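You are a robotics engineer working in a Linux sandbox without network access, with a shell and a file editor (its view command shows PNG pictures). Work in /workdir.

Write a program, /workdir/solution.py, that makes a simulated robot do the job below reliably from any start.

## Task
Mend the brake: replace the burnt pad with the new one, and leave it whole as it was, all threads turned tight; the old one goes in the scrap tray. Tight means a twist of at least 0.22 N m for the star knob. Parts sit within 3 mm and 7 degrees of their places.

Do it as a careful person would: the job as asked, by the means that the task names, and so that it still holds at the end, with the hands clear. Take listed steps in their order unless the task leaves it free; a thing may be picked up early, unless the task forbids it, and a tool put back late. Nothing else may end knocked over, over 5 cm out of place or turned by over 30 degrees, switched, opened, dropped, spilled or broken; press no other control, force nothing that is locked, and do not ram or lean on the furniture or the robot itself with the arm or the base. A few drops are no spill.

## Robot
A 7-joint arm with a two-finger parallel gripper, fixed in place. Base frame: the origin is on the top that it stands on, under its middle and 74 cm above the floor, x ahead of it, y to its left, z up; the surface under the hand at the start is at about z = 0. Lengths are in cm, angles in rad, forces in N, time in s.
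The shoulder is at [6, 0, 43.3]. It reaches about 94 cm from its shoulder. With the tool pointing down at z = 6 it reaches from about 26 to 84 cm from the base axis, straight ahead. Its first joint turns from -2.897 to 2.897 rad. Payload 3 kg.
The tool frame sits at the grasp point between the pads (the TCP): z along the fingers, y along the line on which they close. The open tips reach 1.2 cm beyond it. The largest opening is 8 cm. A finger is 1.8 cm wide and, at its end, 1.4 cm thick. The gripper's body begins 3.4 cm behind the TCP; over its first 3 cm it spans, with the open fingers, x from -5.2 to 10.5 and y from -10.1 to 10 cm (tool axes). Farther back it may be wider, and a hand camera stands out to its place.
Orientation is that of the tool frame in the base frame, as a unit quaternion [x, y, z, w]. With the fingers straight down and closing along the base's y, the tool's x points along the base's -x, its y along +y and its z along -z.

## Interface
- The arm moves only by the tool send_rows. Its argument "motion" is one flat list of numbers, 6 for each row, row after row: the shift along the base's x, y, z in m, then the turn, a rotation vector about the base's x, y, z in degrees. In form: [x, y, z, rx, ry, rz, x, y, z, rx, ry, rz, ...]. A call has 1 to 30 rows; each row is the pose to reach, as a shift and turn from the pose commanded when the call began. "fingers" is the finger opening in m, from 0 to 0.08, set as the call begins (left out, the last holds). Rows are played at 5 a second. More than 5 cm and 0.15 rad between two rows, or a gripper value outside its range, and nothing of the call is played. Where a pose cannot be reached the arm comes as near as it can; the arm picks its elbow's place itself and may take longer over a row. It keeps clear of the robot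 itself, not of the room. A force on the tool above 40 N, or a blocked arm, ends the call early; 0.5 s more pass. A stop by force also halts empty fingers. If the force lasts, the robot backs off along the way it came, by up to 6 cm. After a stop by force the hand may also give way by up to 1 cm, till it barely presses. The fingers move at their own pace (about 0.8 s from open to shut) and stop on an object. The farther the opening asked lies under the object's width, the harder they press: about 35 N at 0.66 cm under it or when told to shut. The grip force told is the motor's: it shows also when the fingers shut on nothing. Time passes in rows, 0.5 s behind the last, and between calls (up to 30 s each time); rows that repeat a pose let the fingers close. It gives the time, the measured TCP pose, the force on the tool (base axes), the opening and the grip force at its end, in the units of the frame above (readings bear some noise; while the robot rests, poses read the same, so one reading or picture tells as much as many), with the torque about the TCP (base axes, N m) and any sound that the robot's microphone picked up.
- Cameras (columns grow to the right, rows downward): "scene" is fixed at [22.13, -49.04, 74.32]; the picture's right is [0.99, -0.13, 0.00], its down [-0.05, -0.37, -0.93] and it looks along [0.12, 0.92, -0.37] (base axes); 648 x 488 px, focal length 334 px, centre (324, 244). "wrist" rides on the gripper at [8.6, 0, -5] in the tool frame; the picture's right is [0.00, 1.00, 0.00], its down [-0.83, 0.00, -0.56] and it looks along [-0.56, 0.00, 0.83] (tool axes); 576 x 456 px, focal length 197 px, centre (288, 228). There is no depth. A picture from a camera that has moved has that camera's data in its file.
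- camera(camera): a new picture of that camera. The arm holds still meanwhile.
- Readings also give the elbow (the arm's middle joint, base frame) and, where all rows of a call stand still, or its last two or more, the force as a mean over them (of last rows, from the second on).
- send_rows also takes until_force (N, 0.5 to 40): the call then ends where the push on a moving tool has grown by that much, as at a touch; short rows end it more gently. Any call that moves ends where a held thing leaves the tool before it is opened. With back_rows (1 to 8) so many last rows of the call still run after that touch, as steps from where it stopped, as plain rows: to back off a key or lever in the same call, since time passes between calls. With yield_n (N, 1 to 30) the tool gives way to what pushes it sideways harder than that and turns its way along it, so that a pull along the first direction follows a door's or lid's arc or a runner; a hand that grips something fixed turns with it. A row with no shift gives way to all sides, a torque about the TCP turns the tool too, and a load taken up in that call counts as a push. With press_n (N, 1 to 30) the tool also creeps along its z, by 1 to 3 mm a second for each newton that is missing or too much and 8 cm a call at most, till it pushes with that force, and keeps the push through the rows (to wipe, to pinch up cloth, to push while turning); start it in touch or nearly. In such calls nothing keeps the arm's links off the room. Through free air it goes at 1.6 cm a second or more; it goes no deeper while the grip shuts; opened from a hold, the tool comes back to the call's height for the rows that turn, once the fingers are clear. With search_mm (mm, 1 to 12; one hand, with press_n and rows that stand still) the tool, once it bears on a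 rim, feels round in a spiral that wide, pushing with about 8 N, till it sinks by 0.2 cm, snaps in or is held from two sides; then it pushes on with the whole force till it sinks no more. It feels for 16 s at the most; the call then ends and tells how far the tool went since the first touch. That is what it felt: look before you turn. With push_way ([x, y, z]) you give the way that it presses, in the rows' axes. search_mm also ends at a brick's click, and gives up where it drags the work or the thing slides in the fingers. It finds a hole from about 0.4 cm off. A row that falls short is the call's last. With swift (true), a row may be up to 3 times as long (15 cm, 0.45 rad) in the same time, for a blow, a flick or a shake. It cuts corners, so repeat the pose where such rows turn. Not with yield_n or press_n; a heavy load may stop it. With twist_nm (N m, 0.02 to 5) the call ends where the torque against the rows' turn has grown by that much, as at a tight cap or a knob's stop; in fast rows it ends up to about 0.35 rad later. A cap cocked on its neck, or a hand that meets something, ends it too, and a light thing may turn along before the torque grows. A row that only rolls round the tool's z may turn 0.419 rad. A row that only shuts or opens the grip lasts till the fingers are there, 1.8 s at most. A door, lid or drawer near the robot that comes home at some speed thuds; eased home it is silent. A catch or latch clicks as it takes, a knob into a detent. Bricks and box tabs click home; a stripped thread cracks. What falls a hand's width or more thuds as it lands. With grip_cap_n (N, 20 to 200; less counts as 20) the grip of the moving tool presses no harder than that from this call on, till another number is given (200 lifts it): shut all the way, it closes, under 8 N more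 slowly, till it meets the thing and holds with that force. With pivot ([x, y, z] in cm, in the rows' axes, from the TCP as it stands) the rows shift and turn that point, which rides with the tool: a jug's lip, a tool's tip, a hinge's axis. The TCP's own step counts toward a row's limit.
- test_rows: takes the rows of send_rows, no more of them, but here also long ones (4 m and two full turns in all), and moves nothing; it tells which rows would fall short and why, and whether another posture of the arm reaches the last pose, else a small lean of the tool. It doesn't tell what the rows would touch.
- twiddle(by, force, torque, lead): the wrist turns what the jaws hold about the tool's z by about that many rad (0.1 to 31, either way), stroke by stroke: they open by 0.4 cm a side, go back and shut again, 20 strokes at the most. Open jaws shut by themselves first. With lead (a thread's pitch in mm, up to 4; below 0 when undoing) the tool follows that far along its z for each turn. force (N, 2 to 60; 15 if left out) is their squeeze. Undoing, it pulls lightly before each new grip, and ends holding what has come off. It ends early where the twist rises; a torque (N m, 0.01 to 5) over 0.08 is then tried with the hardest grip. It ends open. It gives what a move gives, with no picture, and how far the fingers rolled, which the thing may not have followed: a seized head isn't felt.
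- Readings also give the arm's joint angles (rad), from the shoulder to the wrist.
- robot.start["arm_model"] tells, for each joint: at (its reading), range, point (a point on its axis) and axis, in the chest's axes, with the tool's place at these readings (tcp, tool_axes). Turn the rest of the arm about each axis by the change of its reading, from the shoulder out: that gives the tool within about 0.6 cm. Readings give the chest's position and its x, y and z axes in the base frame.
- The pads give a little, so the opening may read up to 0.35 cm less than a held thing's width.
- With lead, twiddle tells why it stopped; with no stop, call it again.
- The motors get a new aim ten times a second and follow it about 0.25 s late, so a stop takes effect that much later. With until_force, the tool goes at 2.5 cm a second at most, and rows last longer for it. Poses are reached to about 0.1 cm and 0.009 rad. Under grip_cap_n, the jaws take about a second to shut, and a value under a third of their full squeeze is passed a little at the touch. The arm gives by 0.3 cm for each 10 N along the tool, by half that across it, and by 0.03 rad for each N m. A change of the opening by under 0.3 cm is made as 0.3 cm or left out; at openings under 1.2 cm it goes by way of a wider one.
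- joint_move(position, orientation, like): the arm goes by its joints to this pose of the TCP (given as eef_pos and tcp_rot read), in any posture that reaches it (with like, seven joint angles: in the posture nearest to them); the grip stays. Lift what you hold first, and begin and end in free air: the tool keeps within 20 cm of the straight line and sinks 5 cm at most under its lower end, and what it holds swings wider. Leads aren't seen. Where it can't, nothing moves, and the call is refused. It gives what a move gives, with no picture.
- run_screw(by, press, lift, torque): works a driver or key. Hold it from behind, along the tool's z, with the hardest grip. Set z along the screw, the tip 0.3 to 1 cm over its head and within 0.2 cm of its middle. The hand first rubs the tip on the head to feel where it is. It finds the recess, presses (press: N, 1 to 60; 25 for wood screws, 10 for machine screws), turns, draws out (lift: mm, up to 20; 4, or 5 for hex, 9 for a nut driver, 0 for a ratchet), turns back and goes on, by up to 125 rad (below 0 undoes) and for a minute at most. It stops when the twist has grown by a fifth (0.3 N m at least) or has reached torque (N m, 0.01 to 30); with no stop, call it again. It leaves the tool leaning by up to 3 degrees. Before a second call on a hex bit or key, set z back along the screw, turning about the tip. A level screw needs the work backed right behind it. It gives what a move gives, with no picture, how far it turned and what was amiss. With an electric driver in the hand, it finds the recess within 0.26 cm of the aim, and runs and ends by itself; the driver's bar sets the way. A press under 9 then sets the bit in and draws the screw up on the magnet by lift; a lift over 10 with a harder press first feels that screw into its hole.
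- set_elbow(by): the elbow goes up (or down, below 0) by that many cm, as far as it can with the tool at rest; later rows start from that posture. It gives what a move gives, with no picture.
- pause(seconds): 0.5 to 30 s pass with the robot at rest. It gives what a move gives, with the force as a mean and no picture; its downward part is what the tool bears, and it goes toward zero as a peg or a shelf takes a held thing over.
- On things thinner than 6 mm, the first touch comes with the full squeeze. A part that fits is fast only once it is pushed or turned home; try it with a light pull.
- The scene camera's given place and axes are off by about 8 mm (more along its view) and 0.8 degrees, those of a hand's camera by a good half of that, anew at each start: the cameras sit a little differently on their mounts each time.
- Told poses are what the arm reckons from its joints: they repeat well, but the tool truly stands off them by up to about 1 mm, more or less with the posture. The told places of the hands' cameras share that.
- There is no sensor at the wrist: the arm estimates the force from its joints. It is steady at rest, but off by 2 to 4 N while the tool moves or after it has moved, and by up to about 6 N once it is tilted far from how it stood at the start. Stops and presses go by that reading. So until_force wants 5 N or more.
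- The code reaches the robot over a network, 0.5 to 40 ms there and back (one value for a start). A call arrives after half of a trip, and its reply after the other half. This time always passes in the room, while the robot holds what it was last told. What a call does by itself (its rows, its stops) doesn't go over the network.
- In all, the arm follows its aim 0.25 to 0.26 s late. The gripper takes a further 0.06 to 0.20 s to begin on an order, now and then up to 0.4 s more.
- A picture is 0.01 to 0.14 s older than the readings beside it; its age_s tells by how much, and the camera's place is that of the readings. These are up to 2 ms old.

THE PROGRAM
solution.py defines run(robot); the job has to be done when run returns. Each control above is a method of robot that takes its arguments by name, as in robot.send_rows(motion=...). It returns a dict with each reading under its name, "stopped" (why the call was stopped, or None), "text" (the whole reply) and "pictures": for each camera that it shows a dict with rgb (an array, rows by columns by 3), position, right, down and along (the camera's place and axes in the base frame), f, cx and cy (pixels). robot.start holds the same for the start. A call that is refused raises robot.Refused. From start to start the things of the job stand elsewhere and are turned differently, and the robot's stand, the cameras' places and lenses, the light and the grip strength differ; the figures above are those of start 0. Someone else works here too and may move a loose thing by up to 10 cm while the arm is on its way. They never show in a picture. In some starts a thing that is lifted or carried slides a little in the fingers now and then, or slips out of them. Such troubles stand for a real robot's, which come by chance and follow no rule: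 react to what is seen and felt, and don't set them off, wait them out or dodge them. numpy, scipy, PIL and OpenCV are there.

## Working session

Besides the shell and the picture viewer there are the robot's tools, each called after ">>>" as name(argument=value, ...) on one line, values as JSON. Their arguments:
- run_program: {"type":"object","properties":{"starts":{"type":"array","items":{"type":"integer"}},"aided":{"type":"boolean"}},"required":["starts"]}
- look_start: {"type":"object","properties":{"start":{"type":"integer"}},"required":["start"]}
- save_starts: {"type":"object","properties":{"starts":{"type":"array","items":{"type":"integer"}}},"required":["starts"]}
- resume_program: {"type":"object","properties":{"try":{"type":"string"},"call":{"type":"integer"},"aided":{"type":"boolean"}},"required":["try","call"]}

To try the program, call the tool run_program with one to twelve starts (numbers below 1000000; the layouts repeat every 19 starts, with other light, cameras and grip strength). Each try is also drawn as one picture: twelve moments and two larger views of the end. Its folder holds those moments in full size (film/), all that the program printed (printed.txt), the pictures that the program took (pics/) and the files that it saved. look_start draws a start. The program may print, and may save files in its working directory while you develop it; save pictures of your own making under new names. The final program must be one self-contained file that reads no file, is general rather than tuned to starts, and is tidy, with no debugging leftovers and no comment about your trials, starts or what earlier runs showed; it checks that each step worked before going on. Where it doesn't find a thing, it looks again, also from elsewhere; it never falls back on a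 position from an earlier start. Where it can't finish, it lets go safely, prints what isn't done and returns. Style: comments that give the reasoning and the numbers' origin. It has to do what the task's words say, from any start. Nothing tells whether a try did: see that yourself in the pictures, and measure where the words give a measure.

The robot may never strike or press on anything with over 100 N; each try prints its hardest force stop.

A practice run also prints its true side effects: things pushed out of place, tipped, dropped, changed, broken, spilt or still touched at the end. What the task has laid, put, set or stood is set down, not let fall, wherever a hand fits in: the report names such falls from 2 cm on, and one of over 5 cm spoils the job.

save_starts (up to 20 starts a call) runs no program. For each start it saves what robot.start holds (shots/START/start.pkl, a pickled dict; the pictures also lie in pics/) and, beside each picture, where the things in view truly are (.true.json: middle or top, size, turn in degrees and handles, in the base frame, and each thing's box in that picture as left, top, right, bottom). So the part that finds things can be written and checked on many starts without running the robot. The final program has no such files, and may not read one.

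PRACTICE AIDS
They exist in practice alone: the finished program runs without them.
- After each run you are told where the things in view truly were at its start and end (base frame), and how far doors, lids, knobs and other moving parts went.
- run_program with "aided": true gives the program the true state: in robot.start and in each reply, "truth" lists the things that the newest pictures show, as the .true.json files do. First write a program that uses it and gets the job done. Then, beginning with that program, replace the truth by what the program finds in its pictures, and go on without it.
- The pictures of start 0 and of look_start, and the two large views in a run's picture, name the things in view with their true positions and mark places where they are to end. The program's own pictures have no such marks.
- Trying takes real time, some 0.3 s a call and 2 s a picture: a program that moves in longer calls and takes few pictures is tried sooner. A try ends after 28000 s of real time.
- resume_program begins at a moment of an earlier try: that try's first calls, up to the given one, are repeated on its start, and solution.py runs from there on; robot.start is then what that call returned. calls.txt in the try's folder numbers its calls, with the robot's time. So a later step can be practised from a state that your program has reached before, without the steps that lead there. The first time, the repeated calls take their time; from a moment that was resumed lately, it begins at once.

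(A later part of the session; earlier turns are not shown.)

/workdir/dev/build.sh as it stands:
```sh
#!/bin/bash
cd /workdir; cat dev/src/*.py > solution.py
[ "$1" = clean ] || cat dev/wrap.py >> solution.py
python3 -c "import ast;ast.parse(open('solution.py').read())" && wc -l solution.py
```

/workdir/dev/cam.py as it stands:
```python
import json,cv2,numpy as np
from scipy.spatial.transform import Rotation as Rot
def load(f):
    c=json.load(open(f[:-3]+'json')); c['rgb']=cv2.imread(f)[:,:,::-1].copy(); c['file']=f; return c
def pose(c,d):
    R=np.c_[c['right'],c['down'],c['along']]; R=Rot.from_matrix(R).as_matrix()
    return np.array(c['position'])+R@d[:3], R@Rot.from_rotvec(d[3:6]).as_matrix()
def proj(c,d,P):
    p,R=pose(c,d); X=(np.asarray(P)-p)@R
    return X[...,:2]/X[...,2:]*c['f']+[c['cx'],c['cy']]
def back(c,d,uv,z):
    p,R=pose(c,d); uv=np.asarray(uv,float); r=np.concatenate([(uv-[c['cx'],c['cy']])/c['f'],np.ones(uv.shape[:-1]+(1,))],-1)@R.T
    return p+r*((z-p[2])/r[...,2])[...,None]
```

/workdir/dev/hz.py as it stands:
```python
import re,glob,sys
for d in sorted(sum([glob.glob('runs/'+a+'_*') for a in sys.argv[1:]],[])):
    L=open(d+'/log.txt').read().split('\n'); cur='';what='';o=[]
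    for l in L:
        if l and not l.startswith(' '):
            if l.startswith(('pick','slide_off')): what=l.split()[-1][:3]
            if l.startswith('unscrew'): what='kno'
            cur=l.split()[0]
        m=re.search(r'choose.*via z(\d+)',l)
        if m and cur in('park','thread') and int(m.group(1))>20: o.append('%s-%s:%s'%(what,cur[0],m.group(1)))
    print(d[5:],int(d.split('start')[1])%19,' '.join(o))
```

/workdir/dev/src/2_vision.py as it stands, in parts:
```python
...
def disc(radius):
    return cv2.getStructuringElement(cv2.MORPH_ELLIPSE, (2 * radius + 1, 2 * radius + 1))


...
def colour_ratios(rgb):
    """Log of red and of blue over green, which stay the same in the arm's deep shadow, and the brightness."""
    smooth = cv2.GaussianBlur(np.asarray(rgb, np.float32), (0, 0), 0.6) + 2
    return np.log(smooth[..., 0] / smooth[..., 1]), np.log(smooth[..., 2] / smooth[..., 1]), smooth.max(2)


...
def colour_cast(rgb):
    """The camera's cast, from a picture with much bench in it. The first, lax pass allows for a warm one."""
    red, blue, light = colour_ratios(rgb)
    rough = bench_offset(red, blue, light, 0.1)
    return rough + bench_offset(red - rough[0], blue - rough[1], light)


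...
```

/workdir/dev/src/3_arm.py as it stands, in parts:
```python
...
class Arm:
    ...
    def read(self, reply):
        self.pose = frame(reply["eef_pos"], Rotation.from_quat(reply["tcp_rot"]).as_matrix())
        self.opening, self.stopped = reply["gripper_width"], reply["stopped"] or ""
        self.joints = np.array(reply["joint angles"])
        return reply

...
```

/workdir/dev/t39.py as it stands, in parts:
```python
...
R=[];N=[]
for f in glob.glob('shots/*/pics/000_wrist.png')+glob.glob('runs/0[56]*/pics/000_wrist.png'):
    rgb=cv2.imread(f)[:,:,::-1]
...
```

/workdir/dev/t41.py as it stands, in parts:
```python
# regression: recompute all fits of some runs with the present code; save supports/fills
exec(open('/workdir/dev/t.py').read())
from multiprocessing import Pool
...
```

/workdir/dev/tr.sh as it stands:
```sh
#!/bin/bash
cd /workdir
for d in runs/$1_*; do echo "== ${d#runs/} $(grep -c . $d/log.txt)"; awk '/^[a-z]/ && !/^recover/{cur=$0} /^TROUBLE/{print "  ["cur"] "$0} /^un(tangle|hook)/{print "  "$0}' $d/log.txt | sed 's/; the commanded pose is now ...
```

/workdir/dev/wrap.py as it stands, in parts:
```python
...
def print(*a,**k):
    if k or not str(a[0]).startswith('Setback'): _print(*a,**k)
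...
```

View /tmp/o.png

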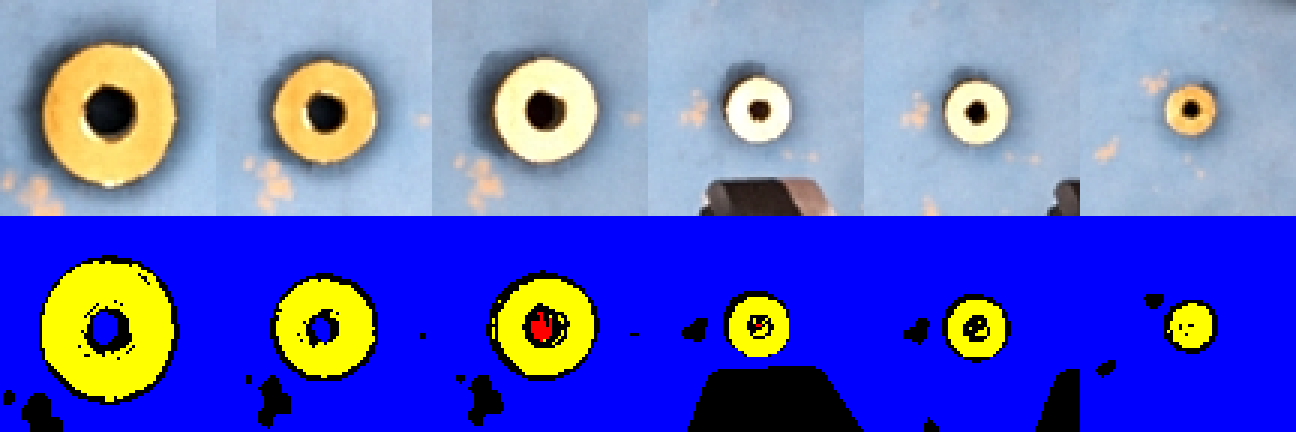

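```bash
cd /workdir; sed -n 22,42p runs/061_start2055/log.txt | cut -c1-220; echo; grep -n "landed on" -B12 -A14 runs/061_start1003/log.txt | cut -c1-200; echo; grep -n "not where" -B8 -A10 runs/061_start2054/log.txt | cut -c1-200; grep -l "40 N" runs/0[4-6]*/log.txt | wc -l; grep -h "40 N" runs/0[5-6]*/log.txt | cut -c1-200
```

```text
   #36 set_elbow t45 [8.36, 52.2, 32.36] F [0.4, 2.1, 1.7] w 6.8 0.1   [ 1.39  0.4   0.37  1.86 -0.64  1.57 -0.53]
   choose [ 4.84 56.71 19.43] tw39 yaw130 p0 cost 0.00 (best 0.00) via z32
   #40 pic
   refit_plate [10.32 50.07  0.  ] y89.8 t0.0 s0.85
   #41 set_elbow t51 [4.83, 56.66, 19.45] F [-0.2, 0.6, 0.0] w 6.8 0.0   [ 1.21  0.47  0.37  2.15 -0.31  0.58 -0.46]
   choose [10.37 50.13 17.43] tw45 yaw130 p0 cost 0.00 (best 0.00) via z19
   #45 pic
   #47 send_rows t57 [10.31, 50.08, 13.26] F [-1.1, 0.2, 1.0] w 6.8 0.1   
   #48 twiddle t125 [10.47, 50.01, 13.6] F [1.0, -0.7, 1.0] w 7.14 0.0 -15.533  [ 0.43  0.82  0.95  2.25 -1.15  0.72 -3.37]
   #49 twiddle t190 [10.47, 50.01, 13.92] F [-0.2, 0.6, 0.2] w 7.14 0.2 -12.566  [ 0.42  0.82  0.97  2.26 -1.19  0.73 -3.35]
   #50 twiddle t254 [10.49, 49.99, 14.27] F [-0.4, -0.6, -0.7] w 4.73 22.7 -12.566 the force on the tool passed its limit at 40 N (the readings are from  [ 0.41  0.81  0.98  2.27 -1.17  0.73 -3.37]
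   #51 send_rows t256 [10.49, 49.99, 14.27] F [-0.8, -0.8, -0.4] w 4.72 32.8   [ 0.41  0.81  0.98  2.27 -1.17  0.73 -3.37]
   #52 send_rows t257 [10.5, 50.0, 14.27] F [-0.2, -1.0, -0.6] w 4.72 32.5  stopped in row 3: the force on the tool changed by as much as was aske 
   #54 twiddle t275 [10.55, 49.99, 14.85] F [-0.3, 1.0, -1.1] w 4.73 23.2 -3.142 it has come off its thread and is still held [ 0.39  0.81  1.    2.27 -1.14  0.74 -3.4 ]
   #55 send_rows t277 [10.55, 49.99, 14.83] F [-0.3, 1.0, -1.1] w 4.72 32.8   [ 0.39  0.81  1.    2.27 -1.14  0.74 -3.4 ]
   #59 set_elbow t288 [10.53, 50.01, 17.35] F [-0.1, 0.4, -0.7] w 4.72 32.6   [ 1.03  0.39  0.4   2.38 -0.37  0.41 -0.52]
   #60 pic
park
   #61 set_elbow t289 [10.54, 50.01, 17.34] F [-0.1, 0.4, -0.7] w 4.72 32.8   [ 1.03  0.39  0.41  2.38 -0.37  0.41 -0.52]
   choose [34.37 33.86  2.01] tw79 yaw129 p-0 cost 2.16 (best 2.16) via z19
   #66 pic

95-   #116 send_rows t381 [10.23, 55.11, 6.46] F [1.1, 0.0, 0.4] w 6.0 0.2   
96-   lower -0.01
97-   #117 send_rows t383 [10.24, 55.12, 6.46] F [1.1, 0.1, 0.4] w 3.76 25.8   [ 1.61  1.01  0.06  1.52 -0.57  1.36 -0.36]
98-   #118 send_rows t385 [10.26, 55.09, 7.17] F [0.8, 1.1, -3.8] w 3.76 26.0   
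99-   #119 send_rows t388 [10.27, 55.09, 12.27] F [1.1, 1.5, -4.6] w 3.76 26.2   
100-   #120 send_rows t391 [10.21, 55.1, 16.49] F [0.4, -0.9, -4.5] w 3.76 25.7   
101-park
102-   choose [-3.07 51.22  2.56] tw5 yaw105 p48 cost 1.73 (best 1.73) via z18
103-   #124 pic
104-   refit_hold hub [-3.09 50.96  7.59] y59.8 t0.9 in-tool [-1.91  0.13  1.9 ] lp 49.1 s0.51 TRUE [-3.0, 51.0, 7.7] y-120.0 t0
105-   #125 send_rows t399 [-3.19, 51.33, 3.7] F [0.7, -0.7, -1.4] w 3.76 25.7  stopped in row 15: the force on the tool changed by as much as was ask 
106-   lower 0.95
107:TROUBLE the hub landed on something (last support 0.51)
108-recover
109-   #126 pause t401 [-3.19, 51.33, 3.71] F [0.6, -0.8, -1.7] w 3.76 25.5   
110-park
111-   choose [32.73 28.06  2.69] tw59 yaw105 p49 cost 2.90 (best 2.90) via z18
112-   #133 pic
113-   refit_hold hub [32.74 27.62  6.36] y59.9 t1.6 in-tool [-2.79  0.14  2.92] lp 47.8 s0.83 TRUE [32.9, 27.6, 6.7] y-120.0 t1
114-   #134 send_rows t416 [32.62, 28.09, 4.55] F [-0.5, -1.5, -2.9] w 3.76 25.6   
115-   #135 send_rows t419 [32.73, 28.0, 3.74] F [0.1, -1.3, -2.9] w 3.76 25.7  stopped in row 10: the force on the tool changed by as much as was ask 
116-   lower -0.35
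117-   #136 send_rows t420 [32.73, 27.99, 3.73] F [-0.1, -1.6, 0.1] w 5.24 0.0   
118-   #138 pic
119-   confirm hub [32.77 27.6   1.7 ] y59.9 t0.0 s0.87 TRUE [32.9, 27.6, 1.7] y-120.0 t0
120-slide_off burnt pad
121-   choose [10.44 55.18  4.59] tw5 yaw90 p48 cost 0.94 (best 0.94) via z16

195-   #220 send_rows t524 [20.06, 50.15, 5.07] F [2.4, -1.0, 0.6] w 7.18 0.1   
196-   #225 pic
197-   check_seat new pad s0.80 TRUE [20.5, 50.0, 3.5] y-90.0 t0
198-pick hub
199-   #226 set_elbow t531 [12.84, 58.51, 15.98] F [1.1, -0.8, 0.3] w 7.18 0.1   [ 1.59  0.92  0.04  1.42 -0.51  1.54 -0.45]
200-   choose [15.16 38.45  2.85] tw189 yaw-94 p-10 cost 7.64 (best 7.64) via z18
201-   #228 send_rows t533 [12.85, 58.51, 15.98] F [1.1, -0.9, 0.2] w 7.78 0.0   
202-   #232 pic
203:TROUBLE the hub is not where it was (last support 0.44)
204-recover
205-   #233 pause t544 [15.15, 38.39, 7.8] F [-1.1, 0.0, 2.5] w 7.78 0.0   
206-   #234 send_rows t545 [15.15, 38.39, 7.8] F [-1.1, 0.1, 2.5] w 7.78 0.1   
207-retrieve hub
208-search hub
209-   #237 send_rows t548 [15.07, 38.34, 16.02] F [0.6, 0.2, 0.8] w 7.78 0.1   
210-   #238 set_elbow t549 [15.07, 38.4, 15.97] F [-2.1, 0.1, 1.4] w 7.78 0.0   [ 0.93  0.25  0.37  2.61 -0.27  0.49 -3.09]
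211-   choose [11.25 40.25 31.08] tw69 yaw152 p34 cost 0.01 (best 0.01) via z31
212-   #243 pic
213-   #244 set_elbow t559 [11.26, 40.21, 31.09] F [0.2, -1.4, 1.0] w 7.78 0.1   [ 0.34 -0.22  1.29  2.49 -0.35  1.04 -0.83]
13
   #340 NOTE heard: thud
   #238 NOTE stops so far: 1, the hardest at 40 N
   #238 send_rows t562 [3.67, 35.3, 1.46] F [-1.4, 2.4, 0.6] w 5.69 27.7  stopped in row 15: the force on the tool passed its limit at 40 N (the 
TROUBLE stopped in row 15: the force on the tool passed its limit at 40 N (the readings are from after the stop); the commanded pose is now the measured one (last support 0.78)
   #239 NOTE stops so far: 1, the hardest at 40 N
   #241 NOTE stops so far: 1, the hardest at 40 N
   #244 NOTE stops so far: 1, the hardest at 40 N
   #246 NOTE stops so far: 2, the hardest at 40 N
   #246 send_rows t573 [5.71, 37.74, 1.46] F [-3.1, -0.5, 1.6] w 5.69 27.5  stopped in row 15: the force on the tool passed its limit at 40 N (the 
TROUBLE stopped in row 15: the force on the tool passed its limit at 40 N (the readings are from after the stop); the commanded pose is now the measured one (last support 0.76)
   #247 NOTE stops so far: 2, the hardest at 40 N
   #249 NOTE stops so far: 2, the hardest at 40 N
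   #250 NOTE stops so far: 2, the hardest at 40 N
   #251 NOTE stops so far: 2, the hardest at 40 N
   #254 NOTE stops so far: 2, the hardest at 40 N
   #255 NOTE stops so far: 2, the hardest at 40 N
   #257 NOTE stops so far: 2, the hardest at 40 N
   #258 NOTE stops so far: 2, the hardest at 40 N
   #260 NOTE stops so far: 2, the hardest at 40 N
   #263 NOTE stops so far: 2, the hardest at 40 N
   #264 NOTE stops so far: 2, the hardest at 40 N
   #266 NOTE stops so far: 2, the hardest at 40 N
   #267 NOTE stops so far: 2, the hardest at 40 N
   #269 NOTE stops so far: 2, the hardest at 40 N
   #272 NOTE stops so far: 2, the hardest at 40 N
   #273 NOTE stops so far: 2, the hardest at 40 N
   #274 NOTE stops so far: 2, the hardest at 40 N
   #275 NOTE stops so far: 2, the hardest at 40 N
   #276 NOTE stops so far: 2, the hardest at 40 N
   #277 NOTE stops so far: 2, the hardest at 40 N
   #278 NOTE stops so far: 2, the hardest at 40 N
   #279 NOTE stops so far: 2, the hardest at 40 N
   #50 twiddle t254 [10.49, 49.99, 14.27] F [-0.4, -0.6, -0.7] w 4.73 22.7 -12.566 the force on the tool passed its limit at 40 N (the readings are from  [ 0.41  0.81  0.98  2.27 -1.17  0.73 -3.37]
```

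```bash
cd /workdir; dev/build.sh; cat > dev/t43.py <<'E'
exec(open('/workdir/dev/t.py').read())
R=[];N=[]
for f in glob.glob('shots/*/pics/000_wrist.png'):
    rgb=cv2.imread(f)[:,:,::-1]
    r,b,l=colour_ratios(rgb); c=colour_cast(rgb)
    m=cv2.erode(np.uint8((b-c[1]-r+c[0]>0.3)&(l>20)),disc(4))>0
    g=rgb[...,1].astype('f4')
    hp=g-cv2.GaussianBlur(g,(0,0),1.0)
    gx=np.hypot(cv2.Sobel(g,-1,1,0),cv2.Sobel(g,-1,0,1)); gs=cv2.GaussianBlur(g,(0,0),1.5); gx2=np.hypot(cv2.Sobel(gs,-1,1,0),cv2.Sobel(gs,-1,0,1))
    sc=cv2.imread(f.replace('wrist','scene'))
    R.append([np.median(l[m]),1.48*np.median(abs(hp[m])),np.percentile(gx,99.5)/np.percentile(gx2,99.5),c[0],c[1],(rgb[...,1]>244).mean()*100,np.percentile(l[m],10)/np.percentile(l[m],90),json.load(open(f.replace('.png','.json')))['f']]);N.append(f.split('/')[1])
R=np.array(R); N=np.array(N)
ran={d.split('start')[1] for d in glob.glob('runs/05[1-9]_*')+glob.glob('runs/06*_*')}
print(len(R)); print(np.percentile(R,[0,5,50,95,100],axis=0))
for j,name in enumerate('bright noise sharp red blue clip contrast f'.split()):
    o=np.argsort(R[:,j]); print(name,'low',[n+'*'*(n in ran) for n in N[o[:4]]],'high',[n+'*'*(n in ran) for n in N[o[::-1][:4]]])
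E
python3 dev/t43.py
```

```text
1860 solution.py
139
[[ 82.71   0.57   1.51  -0.14  -0.11   0.     0.34 197.  ]
 [101.49   0.64   1.59  -0.11  -0.06   0.     0.48 197.  ]
 [130.72   1.09   2.02  -0.02   0.01   0.     0.66 197.  ]
 [158.7    1.83   2.43   0.09   0.07   0.07   0.79 197.  ]
 [177.79   1.91   2.66   0.16   0.11  15.43   0.87 197.  ]]
bright low ['1025', '1049', '1075', '1010'] high ['24*', '1043', '8', '2107']
noise low ['2107', '1050', '1072', '1024'] high ['1004', '1044', '1048*', '9']
sharp low ['27', '2110*', '54', '1057'] high ['1031', '1', '10', '1074']
red low ['2108*', '36*', '2119', '1048*'] high ['24*', '1003*', '1063', '1051']
blue low ['2103', '2114', '1003*', '1073'] high ['36*', '1048*', '1046', '30']
clip low ['3', '1009', '1073', '2118'] high ['24*', '2110*', '1047', '1055']
contrast low ['34', '3', '1030', '1045'] high ['1032', '1051', '1062', '24*']
f low ['2100', '3', '1039', '1009'] high ['34', '1014', '2115', '28']
```

>>> run_program(starts=[24,1025,1049,1043,8,1004,27,1063,2103,34,1030,1047], aided=true)

```text
start 24: the program ran to its end; ended at 971 s after 602 calls; force stops 0; side effects: none; picture: runs/062_start24/film.png
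truly, at the start (base frame, cm): new pad middle [22.9, 65.1, 0.5], turned 147.0 degrees; brake hub middle [20.5, 50.0, 5.6], turned -90.0 degrees; brass thrust ring middle [20.5, 50.0, 7.7], turned -90.0 degrees; star knob middle [20.5, 50.0, 12.6], turned -90.0 degrees; scrap tray top [25.0, 23.0, 0.3], turned 90.0 degrees; trial roll middle [64.0, -5.0, 4.9], turned -60.0 degrees; scrap tray middle [25.0, 23.0, 1.5], turned -90.0 degrees
truly, at the end (base frame, cm): new pad middle [20.5, 50.0, 3.5], turned 91.0 degrees; brake hub middle [20.5, 50.0, 5.6], turned -91.0 degrees; brass thrust ring middle [12.4, 58.8, 1.6], turned -149.0 degrees; yellow spring middle [43.9, 28.1, 1.6], turned -90.0 degrees; star knob middle [34.0, 40.0, 1.3], turned 119.0 degrees; burnt pad middle [24.9, 23.0, 0.9], turned -129.0 degrees; scrap tray top [25.0, 23.0, 0.3], turned 90.0 degrees
Not done: the thrust ring is not fitted; the spring is not fitted; the star knob is not fitted

start 1025: the program ran to its end; ended at 910 s after 343 calls; force stops 0; side effects: none; picture: runs/062_start1025/film.png
truly, at the start (base frame, cm): new pad middle [27.2, 73.1, 0.5], turned -112.0 degrees; brake hub middle [15.5, 55.0, 5.6], turned -90.0 degrees; brass thrust ring middle [15.5, 55.0, 7.7], turned -90.0 degrees; yellow spring middle [15.5, 55.0, 9.8], turned -90.0 degrees; star knob middle [15.5, 55.0, 12.6], turned -90.0 degrees; burnt pad middle [15.5, 55.0, 3.4], turned -90.0 degrees; scrap tray top [20.0, 28.0, 0.3], turned 90.0 degrees; scrap tray middle [20.0, 28.0, 1.5], turned -90.0 degrees
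truly, at the end (base frame, cm): new pad middle [15.5, 55.1, 3.4], turned -90.0 degrees; brake hub middle [15.5, 54.9, 5.6], turned -76.0 degrees; brass thrust ring middle [15.5, 55.0, 7.7], turned -88.0 degrees; yellow spring middle [15.5, 55.1, 9.8], turned -74.0 degrees; star knob middle [15.5, 55.0, 12.6], turned -149.0 degrees; burnt pad middle [20.4, 28.0, 0.9], turned 29.0 degrees; scrap tray top [20.0, 28.0, 0.3], turned 90.0 degrees; scrap tray middle [20.0, 28.0, 1.5], turned -90.0 degrees; leaflet middle [48.9, 78.9, 13.3], turned -84.0 degrees
The brake is mended.

start 1049: the program ran to its end; ended at 974 s after 369 calls; force stops 0; side effects: none; picture: runs/062_start1049/film.png
truly, at the start (base frame, cm): new pad middle [24.0, 73.7, 0.5], turned -172.0 degrees; brake hub middle [20.5, 55.0, 5.6], turned -90.0 degrees; brass thrust ring middle [20.5, 55.0, 7.7], turned -90.0 degrees; yellow spring middle [20.5, 55.0, 9.8], turned -90.0 degrees; star knob middle [20.5, 55.0, 12.6], turned -90.0 degrees; burnt pad middle [20.5, 55.0, 3.4], turned -90.0 degrees; scrap tray top [25.0, 28.0, 0.3], turned 90.0 degrees; scrap tray middle [25.0, 28.0, 1.5], turned -90.0 degrees
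truly, at the end (base frame, cm): brake hub middle [20.5, 55.0, 5.6], turned -90.0 degrees; yellow spring middle [20.5, 54.9, 9.8], turned 110.0 degrees; star knob middle [20.5, 55.0, 12.6], turned -32.0 degrees; burnt pad middle [24.7, 28.0, 0.9], turned 155.0 degrees; scrap tray top [25.0, 28.0, 0.3], turned 90.0 degrees; scrap tray middle [25.0, 28.0, 1.5], turned -90.0 degrees; leaflet middle [50.5, 83.8, 13.3], turned -79.0 degrees
The brake is mended.

start 1043: the program ran to its end; ended at 874 s after 332 calls; force stops 0; side effects: none; picture: runs/062_start1043/film.png
truly, at the start (base frame, cm): new pad middle [68.9, 33.1, 0.5], turned -164.0 degrees; brake hub middle [39.2, 24.4, 5.6], turned -135.0 degrees; brass thrust ring middle [39.2, 24.4, 7.7], turned -135.0 degrees; yellow spring middle [39.2, 24.4, 9.8], turned -135.0 degrees; star knob middle [39.2, 24.4, 12.6], turned -135.0 degrees; burnt pad middle [39.2, 24.4, 3.4], turned -135.0 degrees; scrap tray top [23.3, 2.1, 0.3], turned 45.0 degrees
truly, at the end (base frame, cm): new pad middle [39.2, 24.4, 3.4], turned 135.0 degrees; brake hub middle [39.2, 24.4, 5.6], turned -135.0 degrees; brass thrust ring middle [39.2, 24.4, 7.7], turned -136.0 degrees; yellow spring middle [39.3, 24.4, 9.8], turned -135.0 degrees; star knob middle [39.2, 24.4, 12.6], turned 168.0 degrees; burnt pad middle [23.9, 1.7, 0.9], turned 68.0 degrees; scrap tray top [23.3, 2.1, 0.3], turned 45.0 degrees; scrap tray middle [23.3, 2.1, 1.5], turned -135.0 degrees
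The brake is mended.

start 8: the program ran to its end; ended at 1137 s after 498 calls; force stops 0; side effects: none; picture: runs/062_start8/film.png
truly, at the start (base frame, cm): new pad middle [15.6, 68.4, 0.5], turned -23.0 degrees; brake hub middle [20.5, 55.0, 5.6], turned -90.0 degrees; brass thrust ring middle [20.5, 55.0, 7.7], turned -90.0 degrees; yellow spring middle [20.5, 55.0, 9.8], turned -90.0 degrees; star knob middle [20.5, 55.0, 12.6], turned -90.0 degrees; burnt pad middle [20.5, 55.0, 3.4], turned -90.0 degrees; scrap tray top [25.0, 28.0, 0.3], turned 90.0 degrees
truly, at the end (base frame, cm): brake hub middle [20.5, 55.0, 5.6], turned -88.0 degrees; star knob middle [20.5, 55.0, 12.6], turned -90.0 degrees; burnt pad middle [24.9, 28.1, 0.9], turned 33.0 degrees; scrap tray top [25.0, 28.0, 0.3], turned 90.0 degrees; leaflet middle [44.6, 78.2, 13.3], turned -91.0 degrees; scrap tray middle [25.0, 28.0, 1.5], turned -90.0 degrees
The brake is mended.

start 1004: the program ran to its end; ended at 831 s after 422 calls; force stops 0; side effects: none; picture: runs/062_start1004/film.png
truly, at the start (base frame, cm): new pad middle [19.2, 68.4, 0.5], turned -7.0 degrees; brake hub middle [15.5, 55.0, 5.6], turned -90.0 degrees; brass thrust ring middle [15.5, 55.0, 7.7], turned -90.0 degrees; yellow spring middle [15.5, 55.0, 9.8], turned -90.0 degrees; star knob middle [15.5, 55.0, 12.6], turned -90.0 degrees; burnt pad middle [15.5, 55.0, 3.4], turned -90.0 degrees; scrap tray top [20.0, 28.0, 0.3], turned 90.0 degrees
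truly, at the end (base frame, cm): new pad middle [15.5, 55.0, 3.5], turned -1.0 degrees; brake hub middle [15.5, 55.0, 5.6], turned -91.0 degrees; brass thrust ring middle [15.5, 55.0, 7.8], turned -93.0 degrees; yellow spring middle [42.1, 30.4, 1.1], turned -130.0 degrees; star knob middle [29.1, 45.0, 1.3], turned -115.0 degrees; burnt pad middle [20.8, 28.1, 0.9], turned 120.0 degrees; scrap tray top [20.0, 28.0, 0.3], turned 90.0 degrees
Not done: the spring is not fitted; the star knob is not fitted

start 27: the program ran to its end; ended at 956 s after 344 calls; force stops 0; side effects: none; picture: runs/062_start27/film.png
truly, at the start (base frame, cm): new pad middle [15.6, 68.4, 0.5], turned -23.0 degrees; brake hub middle [20.5, 55.0, 5.6], turned -90.0 degrees; brass thrust ring middle [20.5, 55.0, 7.7], turned -90.0 degrees; yellow spring middle [20.5, 55.0, 9.8], turned -90.0 degrees; star knob middle [20.5, 55.0, 12.6], turned -90.0 degrees; burnt pad middle [20.5, 55.0, 3.4], turned -90.0 degrees; scrap tray top [25.0, 28.0, 0.3], turned 90.0 degrees
truly, at the end (base frame, cm): brake hub middle [20.4, 55.0, 5.6], turned -27.0 degrees; star knob middle [20.5, 55.0, 12.6], turned -151.0 degrees; burnt pad middle [25.0, 28.1, 0.9], turned 125.0 degrees; scrap tray top [25.0, 28.0, 0.3], turned 90.0 degrees; leaflet middle [44.6, 78.2, 13.3], turned -91.0 degrees; scrap tray middle [25.0, 28.0, 1.5], turned -90.0 degrees
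The brake is mended.

start 1063: the program ran to its end; ended at 914 s after 341 calls; force stops 0; side effects: none; picture: runs/062_start1063/film.png
truly, at the start (base frame, cm): new pad middle [27.2, 73.1, 0.5], turned -112.0 degrees; brake hub middle [15.5, 55.0, 5.6], turned -90.0 degrees; brass thrust ring middle [15.5, 55.0, 7.7], turned -90.0 degrees; yellow spring middle [15.5, 55.0, 9.8], turned -90.0 degrees; star knob middle [15.5, 55.0, 12.6], turned -90.0 degrees; burnt pad middle [15.5, 55.0, 3.4], turned -90.0 degrees; scrap tray top [20.0, 28.0, 0.3], turned 90.0 degrees
truly, at the end (base frame, cm): brake hub middle [15.5, 55.0, 5.6], turned -92.0 degrees; yellow spring middle [15.5, 55.1, 9.8], turned -90.0 degrees; star knob middle [15.5, 55.0, 12.6], turned -148.0 degrees; burnt pad middle [20.7, 28.1, 0.9], turned 120.0 degrees; scrap tray top [20.0, 28.0, 0.3], turned 90.0 degrees; scrap tray middle [20.0, 28.0, 1.5], turned -90.0 degrees; leaflet middle [48.9, 78.9, 13.3], turned -84.0 degrees
The brake is mended.

start 2103: the program ran to its end; ended at 929 s after 365 calls; force stops 0; side effects: none; picture: runs/062_start2103/film.png
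truly, at the start (base frame, cm): new pad middle [54.1, -9.8, 0.5], turned -31.0 degrees; brake hub middle [55.0, -20.5, 5.6], turned -180.0 degrees; brass thrust ring middle [55.0, -20.5, 7.7], turned -180.0 degrees; yellow spring middle [55.0, -20.5, 9.8], turned -180.0 degrees; star knob middle [55.0, -20.5, 12.6], turned -180.0 degrees; scrap tray top [28.0, -25.0, 0.3], turned 0.0 degrees
truly, at the end (base frame, cm): brake hub middle [55.1, -20.5, 5.6], turned 30.0 degrees; yellow spring middle [55.1, -20.4, 9.8], turned -178.0 degrees; star knob middle [55.0, -20.5, 12.6], turned 168.0 degrees; burnt pad middle [28.0, -24.9, 0.9], turned 132.0 degrees; scrap tray top [28.0, -25.0, 0.3], turned 0.0 degrees; leaflet middle [80.7, -50.5, 13.3], turned 163.0 degrees; scrap tray middle [28.0, -25.0, 1.5], turned -180.0 degrees
The brake is mended.

start 34: the program ran to its end; ended at 883 s after 347 calls; force stops 0; side effects: none; picture: runs/062_start34/film.png
truly, at the start (base frame, cm): new pad middle [23.5, 52.3, 0.5], turned -3.0 degrees; brake hub middle [10.5, 55.0, 5.6], turned -90.0 degrees; yellow spring middle [10.5, 55.0, 9.8], turned -90.0 degrees; star knob middle [10.5, 55.0, 12.6], turned -90.0 degrees; burnt pad middle [10.5, 55.0, 3.4], turned -90.0 degrees; scrap tray top [15.0, 28.0, 0.3], turned 90.0 degrees; scrap tray middle [15.0, 28.0, 1.5], turned -90.0 degrees
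truly, at the end (base frame, cm): new pad middle [10.4, 55.0, 3.4], turned -1.0 degrees; brake hub middle [10.4, 55.0, 5.6], turned -90.0 degrees; yellow spring middle [10.4, 55.0, 9.8], turned -107.0 degrees; star knob middle [10.5, 55.0, 12.6], turned -144.0 degrees; burnt pad middle [15.0, 27.8, 0.9], turned -15.0 degrees; scrap tray top [15.0, 28.0, 0.3], turned 90.0 degrees; scrap tray middle [15.0, 28.0, 1.5], turned -90.0 degrees; leaflet middle [40.0, 83.3, 13.3], turned -79.0 degrees
The brake is mended.

start 1030: the program ran to its end; ended at 933 s after 356 calls; force stops 0; side effects: none; picture: runs/062_start1030/film.png
truly, at the start (base frame, cm): new pad middle [24.0, 73.7, 0.5], turned -172.0 degrees; brake hub middle [20.5, 55.0, 5.6], turned -90.0 degrees; brass thrust ring middle [20.5, 55.0, 7.7], turned -90.0 degrees; yellow spring middle [20.5, 55.0, 9.8], turned -90.0 degrees; star knob middle [20.5, 55.0, 12.6], turned -90.0 degrees; burnt pad middle [20.5, 55.0, 3.4], turned -90.0 degrees; scrap tray top [25.0, 28.0, 0.3], turned 90.0 degrees; scrap tray middle [25.0, 28.0, 1.5], turned -90.0 degrees
truly, at the end (base frame, cm): new pad middle [20.5, 55.0, 3.4], turned 0.0 degrees; brake hub middle [20.5, 55.0, 5.6], turned -91.0 degrees; brass thrust ring middle [20.5, 55.0, 7.7], turned -90.0 degrees; yellow spring middle [20.5, 55.0, 9.8], turned 120.0 degrees; star knob middle [20.5, 55.0, 12.6], turned -155.0 degrees; burnt pad middle [25.0, 28.1, 0.9], turned 148.0 degrees; scrap tray top [25.0, 28.0, 0.3], turned 90.0 degrees; scrap tray middle [25.0, 28.0, 1.5], turned -90.0 degrees; leaflet middle [50.5, 83.8, 13.3], turned -79.0 degrees
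The brake is mended.

start 1047: the program ran to its end; ended at 871 s after 347 calls; force stops 0; side effects: none; picture: runs/062_start1047/film.png
truly, at the start (base frame, cm): new pad middle [18.9, 65.8, 0.5], turned -72.0 degrees; brake hub middle [20.5, 50.0, 5.6], turned -90.0 degrees; brass thrust ring middle [20.5, 50.0, 7.7], turned -90.0 degrees; yellow spring middle [20.5, 50.0, 9.8], turned -90.0 degrees; star knob middle [20.5, 50.0, 12.6], turned -90.0 degrees; burnt pad middle [20.5, 50.0, 3.4], turned -90.0 degrees; scrap tray top [25.0, 23.0, 0.3], turned 90.0 degrees
truly, at the end (base frame, cm): brake hub middle [20.5, 50.0, 5.6], turned -90.0 degrees; yellow spring middle [20.5, 50.1, 9.8], turned -90.0 degrees; star knob middle [20.5, 50.0, 12.6], turned 86.0 degrees; burnt pad middle [24.7, 23.1, 0.9], turned 116.0 degrees; scrap tray top [25.0, 23.0, 0.3], turned 90.0 degrees; scrap tray middle [25.0, 23.0, 1.5], turned -90.0 degrees; leaflet middle [54.3, 75.9, 13.3], turned -98.0 degrees
The brake is mended.
```

```bash
cd /workdir; dev/tr.sh 062 | cut -c1-900; n=$(grep -n "^pick thrust" runs/062_start24/log.txt | head -1 | cut -d: -f1); sed -n "$n,+60p" runs/062_start24/log.txt | grep -v "set_elbow" | cut -c1-170
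```

```text
062_start1004  [thread] SLIP;  [pick spring] SLIP;  [park] SLIP;  [pick spring] the wrist has rolled over (last support 0.50);  [pick spring] the wrist has rolled over (last support 0.50);  [pick spring] the wrist has rolled over (last support 0.50);  untangle;  [pick spring] the wrist has rolled over (last support 0.50);  untangle;  [pick spring] the wrist has rolled over (last support 0.50);  untangle;
062_start1025
062_start1030  [park] SLIP;
062_start1043
062_start1047
062_start1049  [pick star knob] the star knob is not where it was (last support 0.00);
062_start1063
062_start2103
062_start24  [pick thrust ring] SLIP;  [thread] SLIP;  [thread] SLIP;  [inspect thrust ring] there is no clear stance within reach (last support 0.68);  [inspect thrust ring] there is no clear stance within reach (last support 0.68);  [inspect thrust ring] there is no clear stance within reach (last support 0.89);  [inspect thrust ring] there is no clear stance within reach (last support 0.89);  [inspect thrust ring] there is no clear stance within reach (last support 0.38);  [inspect thrust ring] there is no clear stance within reach (last support 0.38);  [inspect thrust ring] there is no clear stance within reach (last support 0.30);  [inspect thrust ring] there is no clear stance within reach (last support 0.30);  [inspect thrust ring] the thrust ring was not found (last support 0.26);  [inspect thrust ring] there is no clear stance within reach (last support 0.27);  [inspect thrust r
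062_start27
062_start34
062_start8  [park] SLIP;  [inspect thrust ring] the thrust ring was not found (last support 0.60);  [inspect thrust ring] there is no clear stance within reach (last support 0.67);  [inspect thrust ring] there is no clear stance within reach (last support 0.67);  [inspect thrust ring] the thrust ring was not found (last support 0.64);  untangle;  [inspect thrust ring] the thrust ring was not found (last support 0.64);  [slide_off hub] SLIP;
062_start1004 16 pad-t:24;062_start1025 18 pad-t:22;062_start1030 4 hub-t:21;062_start1049 4 hub-t:21;062_start1063 18 pad-t:22;062_start24 5 rin-t:22;062_start27 8 hub-t:27;062_start8 8 pad-t:22 hub-t:21;
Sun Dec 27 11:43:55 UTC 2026
pick thrust ring
   choose [ 6.43 52.33  1.59] tw-1 yaw89 p48 cost 1.25 (best 1.25) via z16
   #245 send_rows t564 [12.49, 58.4, 16.09] F [0.6, -0.8, -0.6] w 5.27 0.0   
   #248 pic
   confirm thrust ring [ 6.48 52.03  0.45] y59.8 t0.0 s0.95 TRUE [6.6, 52.0, 0.5] y-120.0 t0
   #250 send_rows t572 [6.5, 52.35, 2.08] F [0.5, -1.4, 0.2] w 5.27 0.0   
   #251 send_rows t573 [6.45, 52.32, 1.61] F [0.6, -1.0, 0.0] w 5.27 0.1   
   lower 0.02
   #252 pic
   confirm thrust ring [ 6.46 52.04  0.45] y59.8 t0.0 s0.75 TRUE [6.6, 52.0, 0.5] y-120.0 t0
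   #253 send_rows t575 [6.47, 52.32, 1.61] F [0.2, -1.3, 0.0] w 3.13 23.7   [ 1.54  1.17  0.03  1.34 -0.02  1.47  0.02]
   #254 send_rows t577 [6.48, 52.3, 6.62] F [1.1, -1.6, -0.7] w 0.0 18.9  stopped in row 7: the held thing left the tool; the commanded pose is  
TROUBLE stopped in row 7: the held thing left the tool; the commanded pose is now the measured one (last support 0.75)
recover
   #255 pause t579 [6.47, 52.3, 6.61] F [1.2, -1.6, -0.9] w 0.0 19.4   
   #256 send_rows t581 [6.47, 52.3, 6.6] F [1.2, -1.8, -0.8] w 7.96 0.0   
retrieve thrust ring
search thrust ring
   #259 send_rows t584 [6.46, 52.3, 16.02] F [0.2, -1.2, 0.1] w 7.96 0.0   
   choose [ 2.24 53.17 31.05] tw70 yaw164 p34 cost 0.00 (best 0.00) via z31
   #264 pic
inspect thrust ring
   choose [ 5.86 56.24 11.05] tw14 yaw105 p34 cost 1.17 (best 1.17) via z31
   #270 pic
   choose [12.5  58.1  11.02] tw21 yaw105 p34 cost 0.00 (best 0.00) via z13
   #274 pic
   inspect [ 6.94 52.06  0.45] y0.0 t0.0 TRUE [7.1, 52.0, 0.5] y-120.0 t0
pick thrust ring
   choose [ 6.87 52.34  1.59] tw15 yaw104 p48 cost 0.87 (best 0.87) via z15
   #276 send_rows t602 [12.58, 58.04, 11.02] F [0.4, -0.9, 1.0] w 5.13 0.1   
   #279 pic
   confirm thrust ring [ 6.93 52.05  0.45] y0.0 t0.0 s0.98 TRUE [7.1, 52.0, 0.5] y-120.0 t0
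   #281 send_rows t608 [6.87, 52.28, 2.15] F [0.3, -1.2, -1.0] w 5.13 0.0   
   #282 send_rows t610 [6.88, 52.32, 1.5] F [-0.3, -0.5, -0.4] w 5.13 0.0   
   lower -0.09
   #283 pic
   confirm thrust ring [ 6.93 52.01  0.45] y0.0 t0.0 s0.70 TRUE [7.1, 52.0, 0.5] y-120.0 t0
   #284 send_rows t612 [6.87, 52.33, 1.5] F [0.0, -0.9, -0.1] w 3.09 23.9   [ 1.57  1.16  0.05  1.36 -0.2   1.45 -0.09]
thread
   choose [20.16 50.3   8.81] tw60 yaw134 p48 cost 0.11 (best 0.11) via z18
   #288 NOTE heard: thud
   #288 send_rows t618 [12.46, 58.14, 17.75] F [-1.0, -0.8, 0.3] w 0.0 18.1  stopped in row 13: the held thing left the tool; the commanded pose is 
TROUBLE stopped in row 13: the held thing left the tool; the commanded pose is now the measured one (last support 0.70)
recover
   #289 pause t620 [12.46, 58.13, 17.73] F [-0.8, -0.9, 0.2] w 0.0 17.3   
   #290 send_rows t622 [12.46, 58.13, 17.72] F [-0.9, -1.0, 0.0] w 7.99 0.0   
retrieve thrust ring
search thrust ring
   #293 send_rows t624 [12.46, 58.13, 17.73] F [-1.0, -0.9, 0.1] w 7.99 0.1   
   choose [ 8.58 59.5  31.05] tw71 yaw158 p34 cost 0.00 (best 0.00) via z31
   #297 pic
inspect thrust ring
   choose [10.3  61.47 11.05] tw27 yaw113 p34 cost 0.79 (best 0.79) via z31
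   #301 pic
   choose [16.76 64.26 11.03] tw33 yaw114 p34 cost 0.00 (best 0.00) via z11
   #305 pic
   inspect [12.03 57.46  0.45] y0.0 t0.0 TRUE [12.1, 57.4, 0.5] y-95.0 t0
pick thrust ring
   choose [11.75 57.39  1.59] tw110 yaw-166 p48 cost 0.50 (best 0.50) via z11
   #307 send_rows t637 [16.79, 64.25, 11.03] F [-0.1, -0.6, 0.0] w 5.2 0.0   
```

```bash
cd /workdir; n=$(grep -n "TROUBLE" runs/062_start1004/log.txt | head -1 | cut -d: -f1); sed -n "$((n-10)),+110p" runs/062_start1004/log.txt | grep -v "set_elbow\| pic$" | cut -c1-170
```

```text
   confirm thrust ring [ 1.06 45.95  0.45] y60.4 t0.0 s0.99 TRUE [1.1, 45.9, 0.5] y-119.0 t0
   #242 send_rows t591 [0.97, 46.23, 2.1] F [0.9, 0.3, 1.4] w 5.27 0.1   
   #243 send_rows t592 [0.98, 46.25, 1.58] F [-0.5, 1.0, 1.4] w 5.27 0.0   
   lower -0.01
   confirm thrust ring [ 1.07 45.92  0.45] y60.4 t0.0 s0.88 TRUE [1.1, 45.9, 0.5] y-119.0 t0
   #245 send_rows t595 [0.97, 46.25, 1.58] F [-0.6, 0.9, 1.4] w 3.09 26.1   [ 1.66  1.03  0.04  1.65 -0.07  1.3  -0.01]
thread
   choose [15.29 55.32  8.88] tw50 yaw130 p48 cost 0.24 (best 0.24) via z18
   #249 send_rows t598 [1.04, 46.22, 12.58] F [-1.2, 0.8, 1.3] w 0.0 20.2  stopped in row 4: the held thing left the tool; the commanded pose is  
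TROUBLE stopped in row 4: the held thing left the tool; the commanded pose is now the measured one (last support 0.88)
recover
   #250 pause t600 [1.03, 46.23, 12.59] F [-1.9, 1.1, 1.1] w 0.0 20.8   
   #251 send_rows t602 [1.03, 46.23, 12.58] F [-1.9, 1.1, 1.0] w 7.96 0.0   
retrieve thrust ring
search thrust ring
   #254 send_rows t604 [1.05, 46.25, 15.99] F [-1.7, 1.3, -2.5] w 7.96 0.0   
   choose [-3.16 46.61 31.1 ] tw70 yaw171 p34 cost 0.00 (best 0.00) via z31
inspect thrust ring
   choose [ 0.69 49.92 11.1 ] tw-0 yaw96 p34 cost 1.31 (best 1.31) via z31
   choose [-0.02 56.92 11.1 ] tw0 yaw96 p34 cost 1.00 (best 1.00) via z11
   inspect [ 1.06 45.7   0.45] y0.0 t0.0 TRUE [1.1, 45.6, 0.5] y-123.0 t0
pick thrust ring
   choose [ 1.01 45.98  1.59] tw4 yaw100 p48 cost 0.55 (best 0.55) via z11
   #270 send_rows t622 [-0.09, 56.84, 11.1] F [-0.5, 0.7, -0.9] w 5.14 0.0   
   confirm thrust ring [ 1.07 45.69  0.45] y0.0 t0.0 s0.96 TRUE [1.1, 45.6, 0.5] y-123.0 t0
   #275 send_rows t627 [1.04, 46.03, 2.13] F [-0.8, 0.5, 0.8] w 5.14 0.1   
   #276 send_rows t629 [1.0, 45.95, 1.52] F [-2.3, 0.4, 3.0] w 5.14 0.1   
   lower -0.07
   confirm thrust ring [ 1.06 45.68  0.45] y0.0 t0.0 s0.86 TRUE [1.1, 45.6, 0.5] y-123.0 t0
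   #278 send_rows t631 [1.0, 45.97, 1.53] F [-2.4, 0.5, 2.9] w 3.11 26.3   [ 1.66  1.02  0.04  1.66 -0.08  1.3   0.01]
thread
   choose [15.31 55.3   8.84] tw50 yaw130 p48 cost 0.24 (best 0.24) via z18
   refit_plate [15.5  55.06  0.  ] y90.2 t0.0 s0.85
   refit_hold thrust ring [ 8.44 63.39 14.33] y29.8 t1.8 in-tool [-1.19  0.1   1.47] lp 49.7 s0.94 TRUE [8.5, 63.4, 14.6] y-94.0 t0
   #285 send_rows t642 [15.38, 55.39, 15.36] F [-1.1, -0.9, 0.1] w 3.11 26.2   
   #286 send_rows t643 [15.35, 55.28, 14.89] F [0.7, -0.3, -1.8] w 3.11 26.1   
   #287 send_rows t646 [15.4, 55.34, 13.91] F [1.1, -0.1, 1.1] w 3.11 26.5   
   #288 send_rows t648 [15.33, 55.28, 10.46] F [-3.6, -4.2, 1.2] w 3.11 26.3   
   #289 send_rows t652 [15.34, 55.3, 8.85] F [-1.5, -1.3, 1.6] w 3.11 26.2  stopped in row 16: the force on the tool changed by as much as was ask 
   lower -0.37
   #290 send_rows t654 [15.34, 55.3, 8.85] F [-0.6, -0.4, 1.0] w 4.6 0.0   
   check_seat thrust ring s0.53 TRUE [15.5, 55.0, 7.8] y-93.0 t0
pick spring
   choose [38.63 33.32  2.07] tw85 yaw130 p48 cost 0.00 (best 0.00) via z18
   #297 send_rows t660 [8.2, 63.67, 15.99] F [-0.3, 0.0, 2.2] w 4.3 0.1   
   confirm spring [38.85 33.08  1.6 ] y90.2 t0.0 s0.99 TRUE [38.8, 33.1, 1.6] y-90.0 t0
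   #303 send_rows t672 [38.67, 33.32, 2.6] F [-0.5, -1.2, 0.3] w 4.3 0.1   
   #304 send_rows t674 [38.65, 33.28, 2.1] F [0.1, -0.4, 0.3] w 4.3 0.2   
   lower 0.03
   confirm spring [38.86 33.07  1.6 ] y90.2 t0.0 s0.93 TRUE [38.8, 33.1, 1.6] y-90.0 t0
   #306 send_rows t676 [38.66, 33.3, 2.03] F [-1.3, 0.5, 0.3] w 2.33 26.2   [ 1.27  0.88 -0.25  2.07 -0.87  0.78 -0.37]
   #307 send_rows t677 [38.61, 33.28, 7.03] F [-2.2, 0.3, 0.4] w 0.0 19.3  stopped in row 6: the held thing left the tool; the commanded pose is  
TROUBLE stopped in row 6: the held thing left the tool; the commanded pose is now the measured one (last support 0.93)
recover
   #308 pause t679 [38.61, 33.28, 7.02] F [-1.7, 0.4, 0.4] w 0.0 20.1   
   #309 send_rows t681 [38.61, 33.28, 7.01] F [-1.7, 0.4, 0.4] w 8.0 0.1   
retrieve spring
search spring
   #312 send_rows t684 [38.61, 33.26, 15.97] F [-0.6, 0.4, 1.2] w 8.0 0.2   
   choose [36.63 36.78 31.1 ] tw70 yaw120 p34 cost 0.00 (best 0.00) via z31
inspect spring
   choose [40.07 33.71 11.1 ] tw75 yaw120 p34 cost 0.00 (best 0.00) via z31
   choose [33.95 30.18 11.11] tw73 yaw120 p34 cost 0.00 (best 0.00) via z11
   inspect [40.93 31.08  1.16] y139.6 t90.0 TRUE [41.0, 31.1, 1.1] y-128.0 t90
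pick spring
   choose [41.03 31.    1.63] tw-82 yaw-40 p-28 cost 2.17 (best 2.17) via z11
   #328 send_rows t697 [34.02, 30.14, 11.06] F [0.3, -0.3, -1.1] w 4.3 0.1   
   confirm spring [41.04 31.25  1.16] y140.9 t90.0 s0.95 TRUE [41.0, 31.1, 1.1] y-128.0 t90
   #334 send_rows t710 [41.18, 31.18, 2.14] F [-1.5, -1.2, 0.7] w 4.3 0.1   
   #335 send_rows t712 [41.2, 31.21, 1.65] F [-0.4, -1.5, 0.5] w 4.3 0.1   
   lower 0.02
   #336 send_rows t714 [41.2, 31.21, 1.65] F [-0.5, -1.4, 0.5] w 2.18 26.0   [ 1.75  1.1  -0.64  2.24  0.81  0.19  1.23]
park
   choose [35.87 34.11  1.7 ] tw-88 yaw-39 p52 cost 2.89 (best 2.89) via z7
   #341 send_rows t719 [41.17, 31.15, 6.92] F [-2.6, 0.1, -0.5] w 0.0 17.9  stopped in row 1: the held thing left the tool; the commanded pose is  
TROUBLE stopped in row 1: the held thing left the tool; the commanded pose is now the measured one (last support 0.95)
recover
   #342 pause t721 [41.15, 31.16, 6.89] F [-2.6, 0.2, -0.4] w 0.0 18.5   
   #343 send_rows t723 [41.15, 31.16, 6.88] F [-2.6, 0.2, -0.5] w 8.0 0.1   
retrieve spring
search spring
   #346 send_rows t726 [41.16, 31.16, 15.99] F [-3.2, -0.9, -0.4] w 8.0 0.0   
   choose [40.49 34.15 31.1 ] tw70 yaw115 p34 cost 0.00 (best 0.00) via z31
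inspect spring
   choose [41.55 33.35 11.1 ] tw71 yaw115 p34 cost 0.00 (best 0.00) via z31
   choose [35.28 30.47 11.13] tw69 yaw115 p34 cost 0.00 (best 0.00) via z11
   inspect [42.05 30.36  1.16] y141.6 t90.0 TRUE [42.1, 30.4, 1.1] y-130.0 t90
pick spring
```

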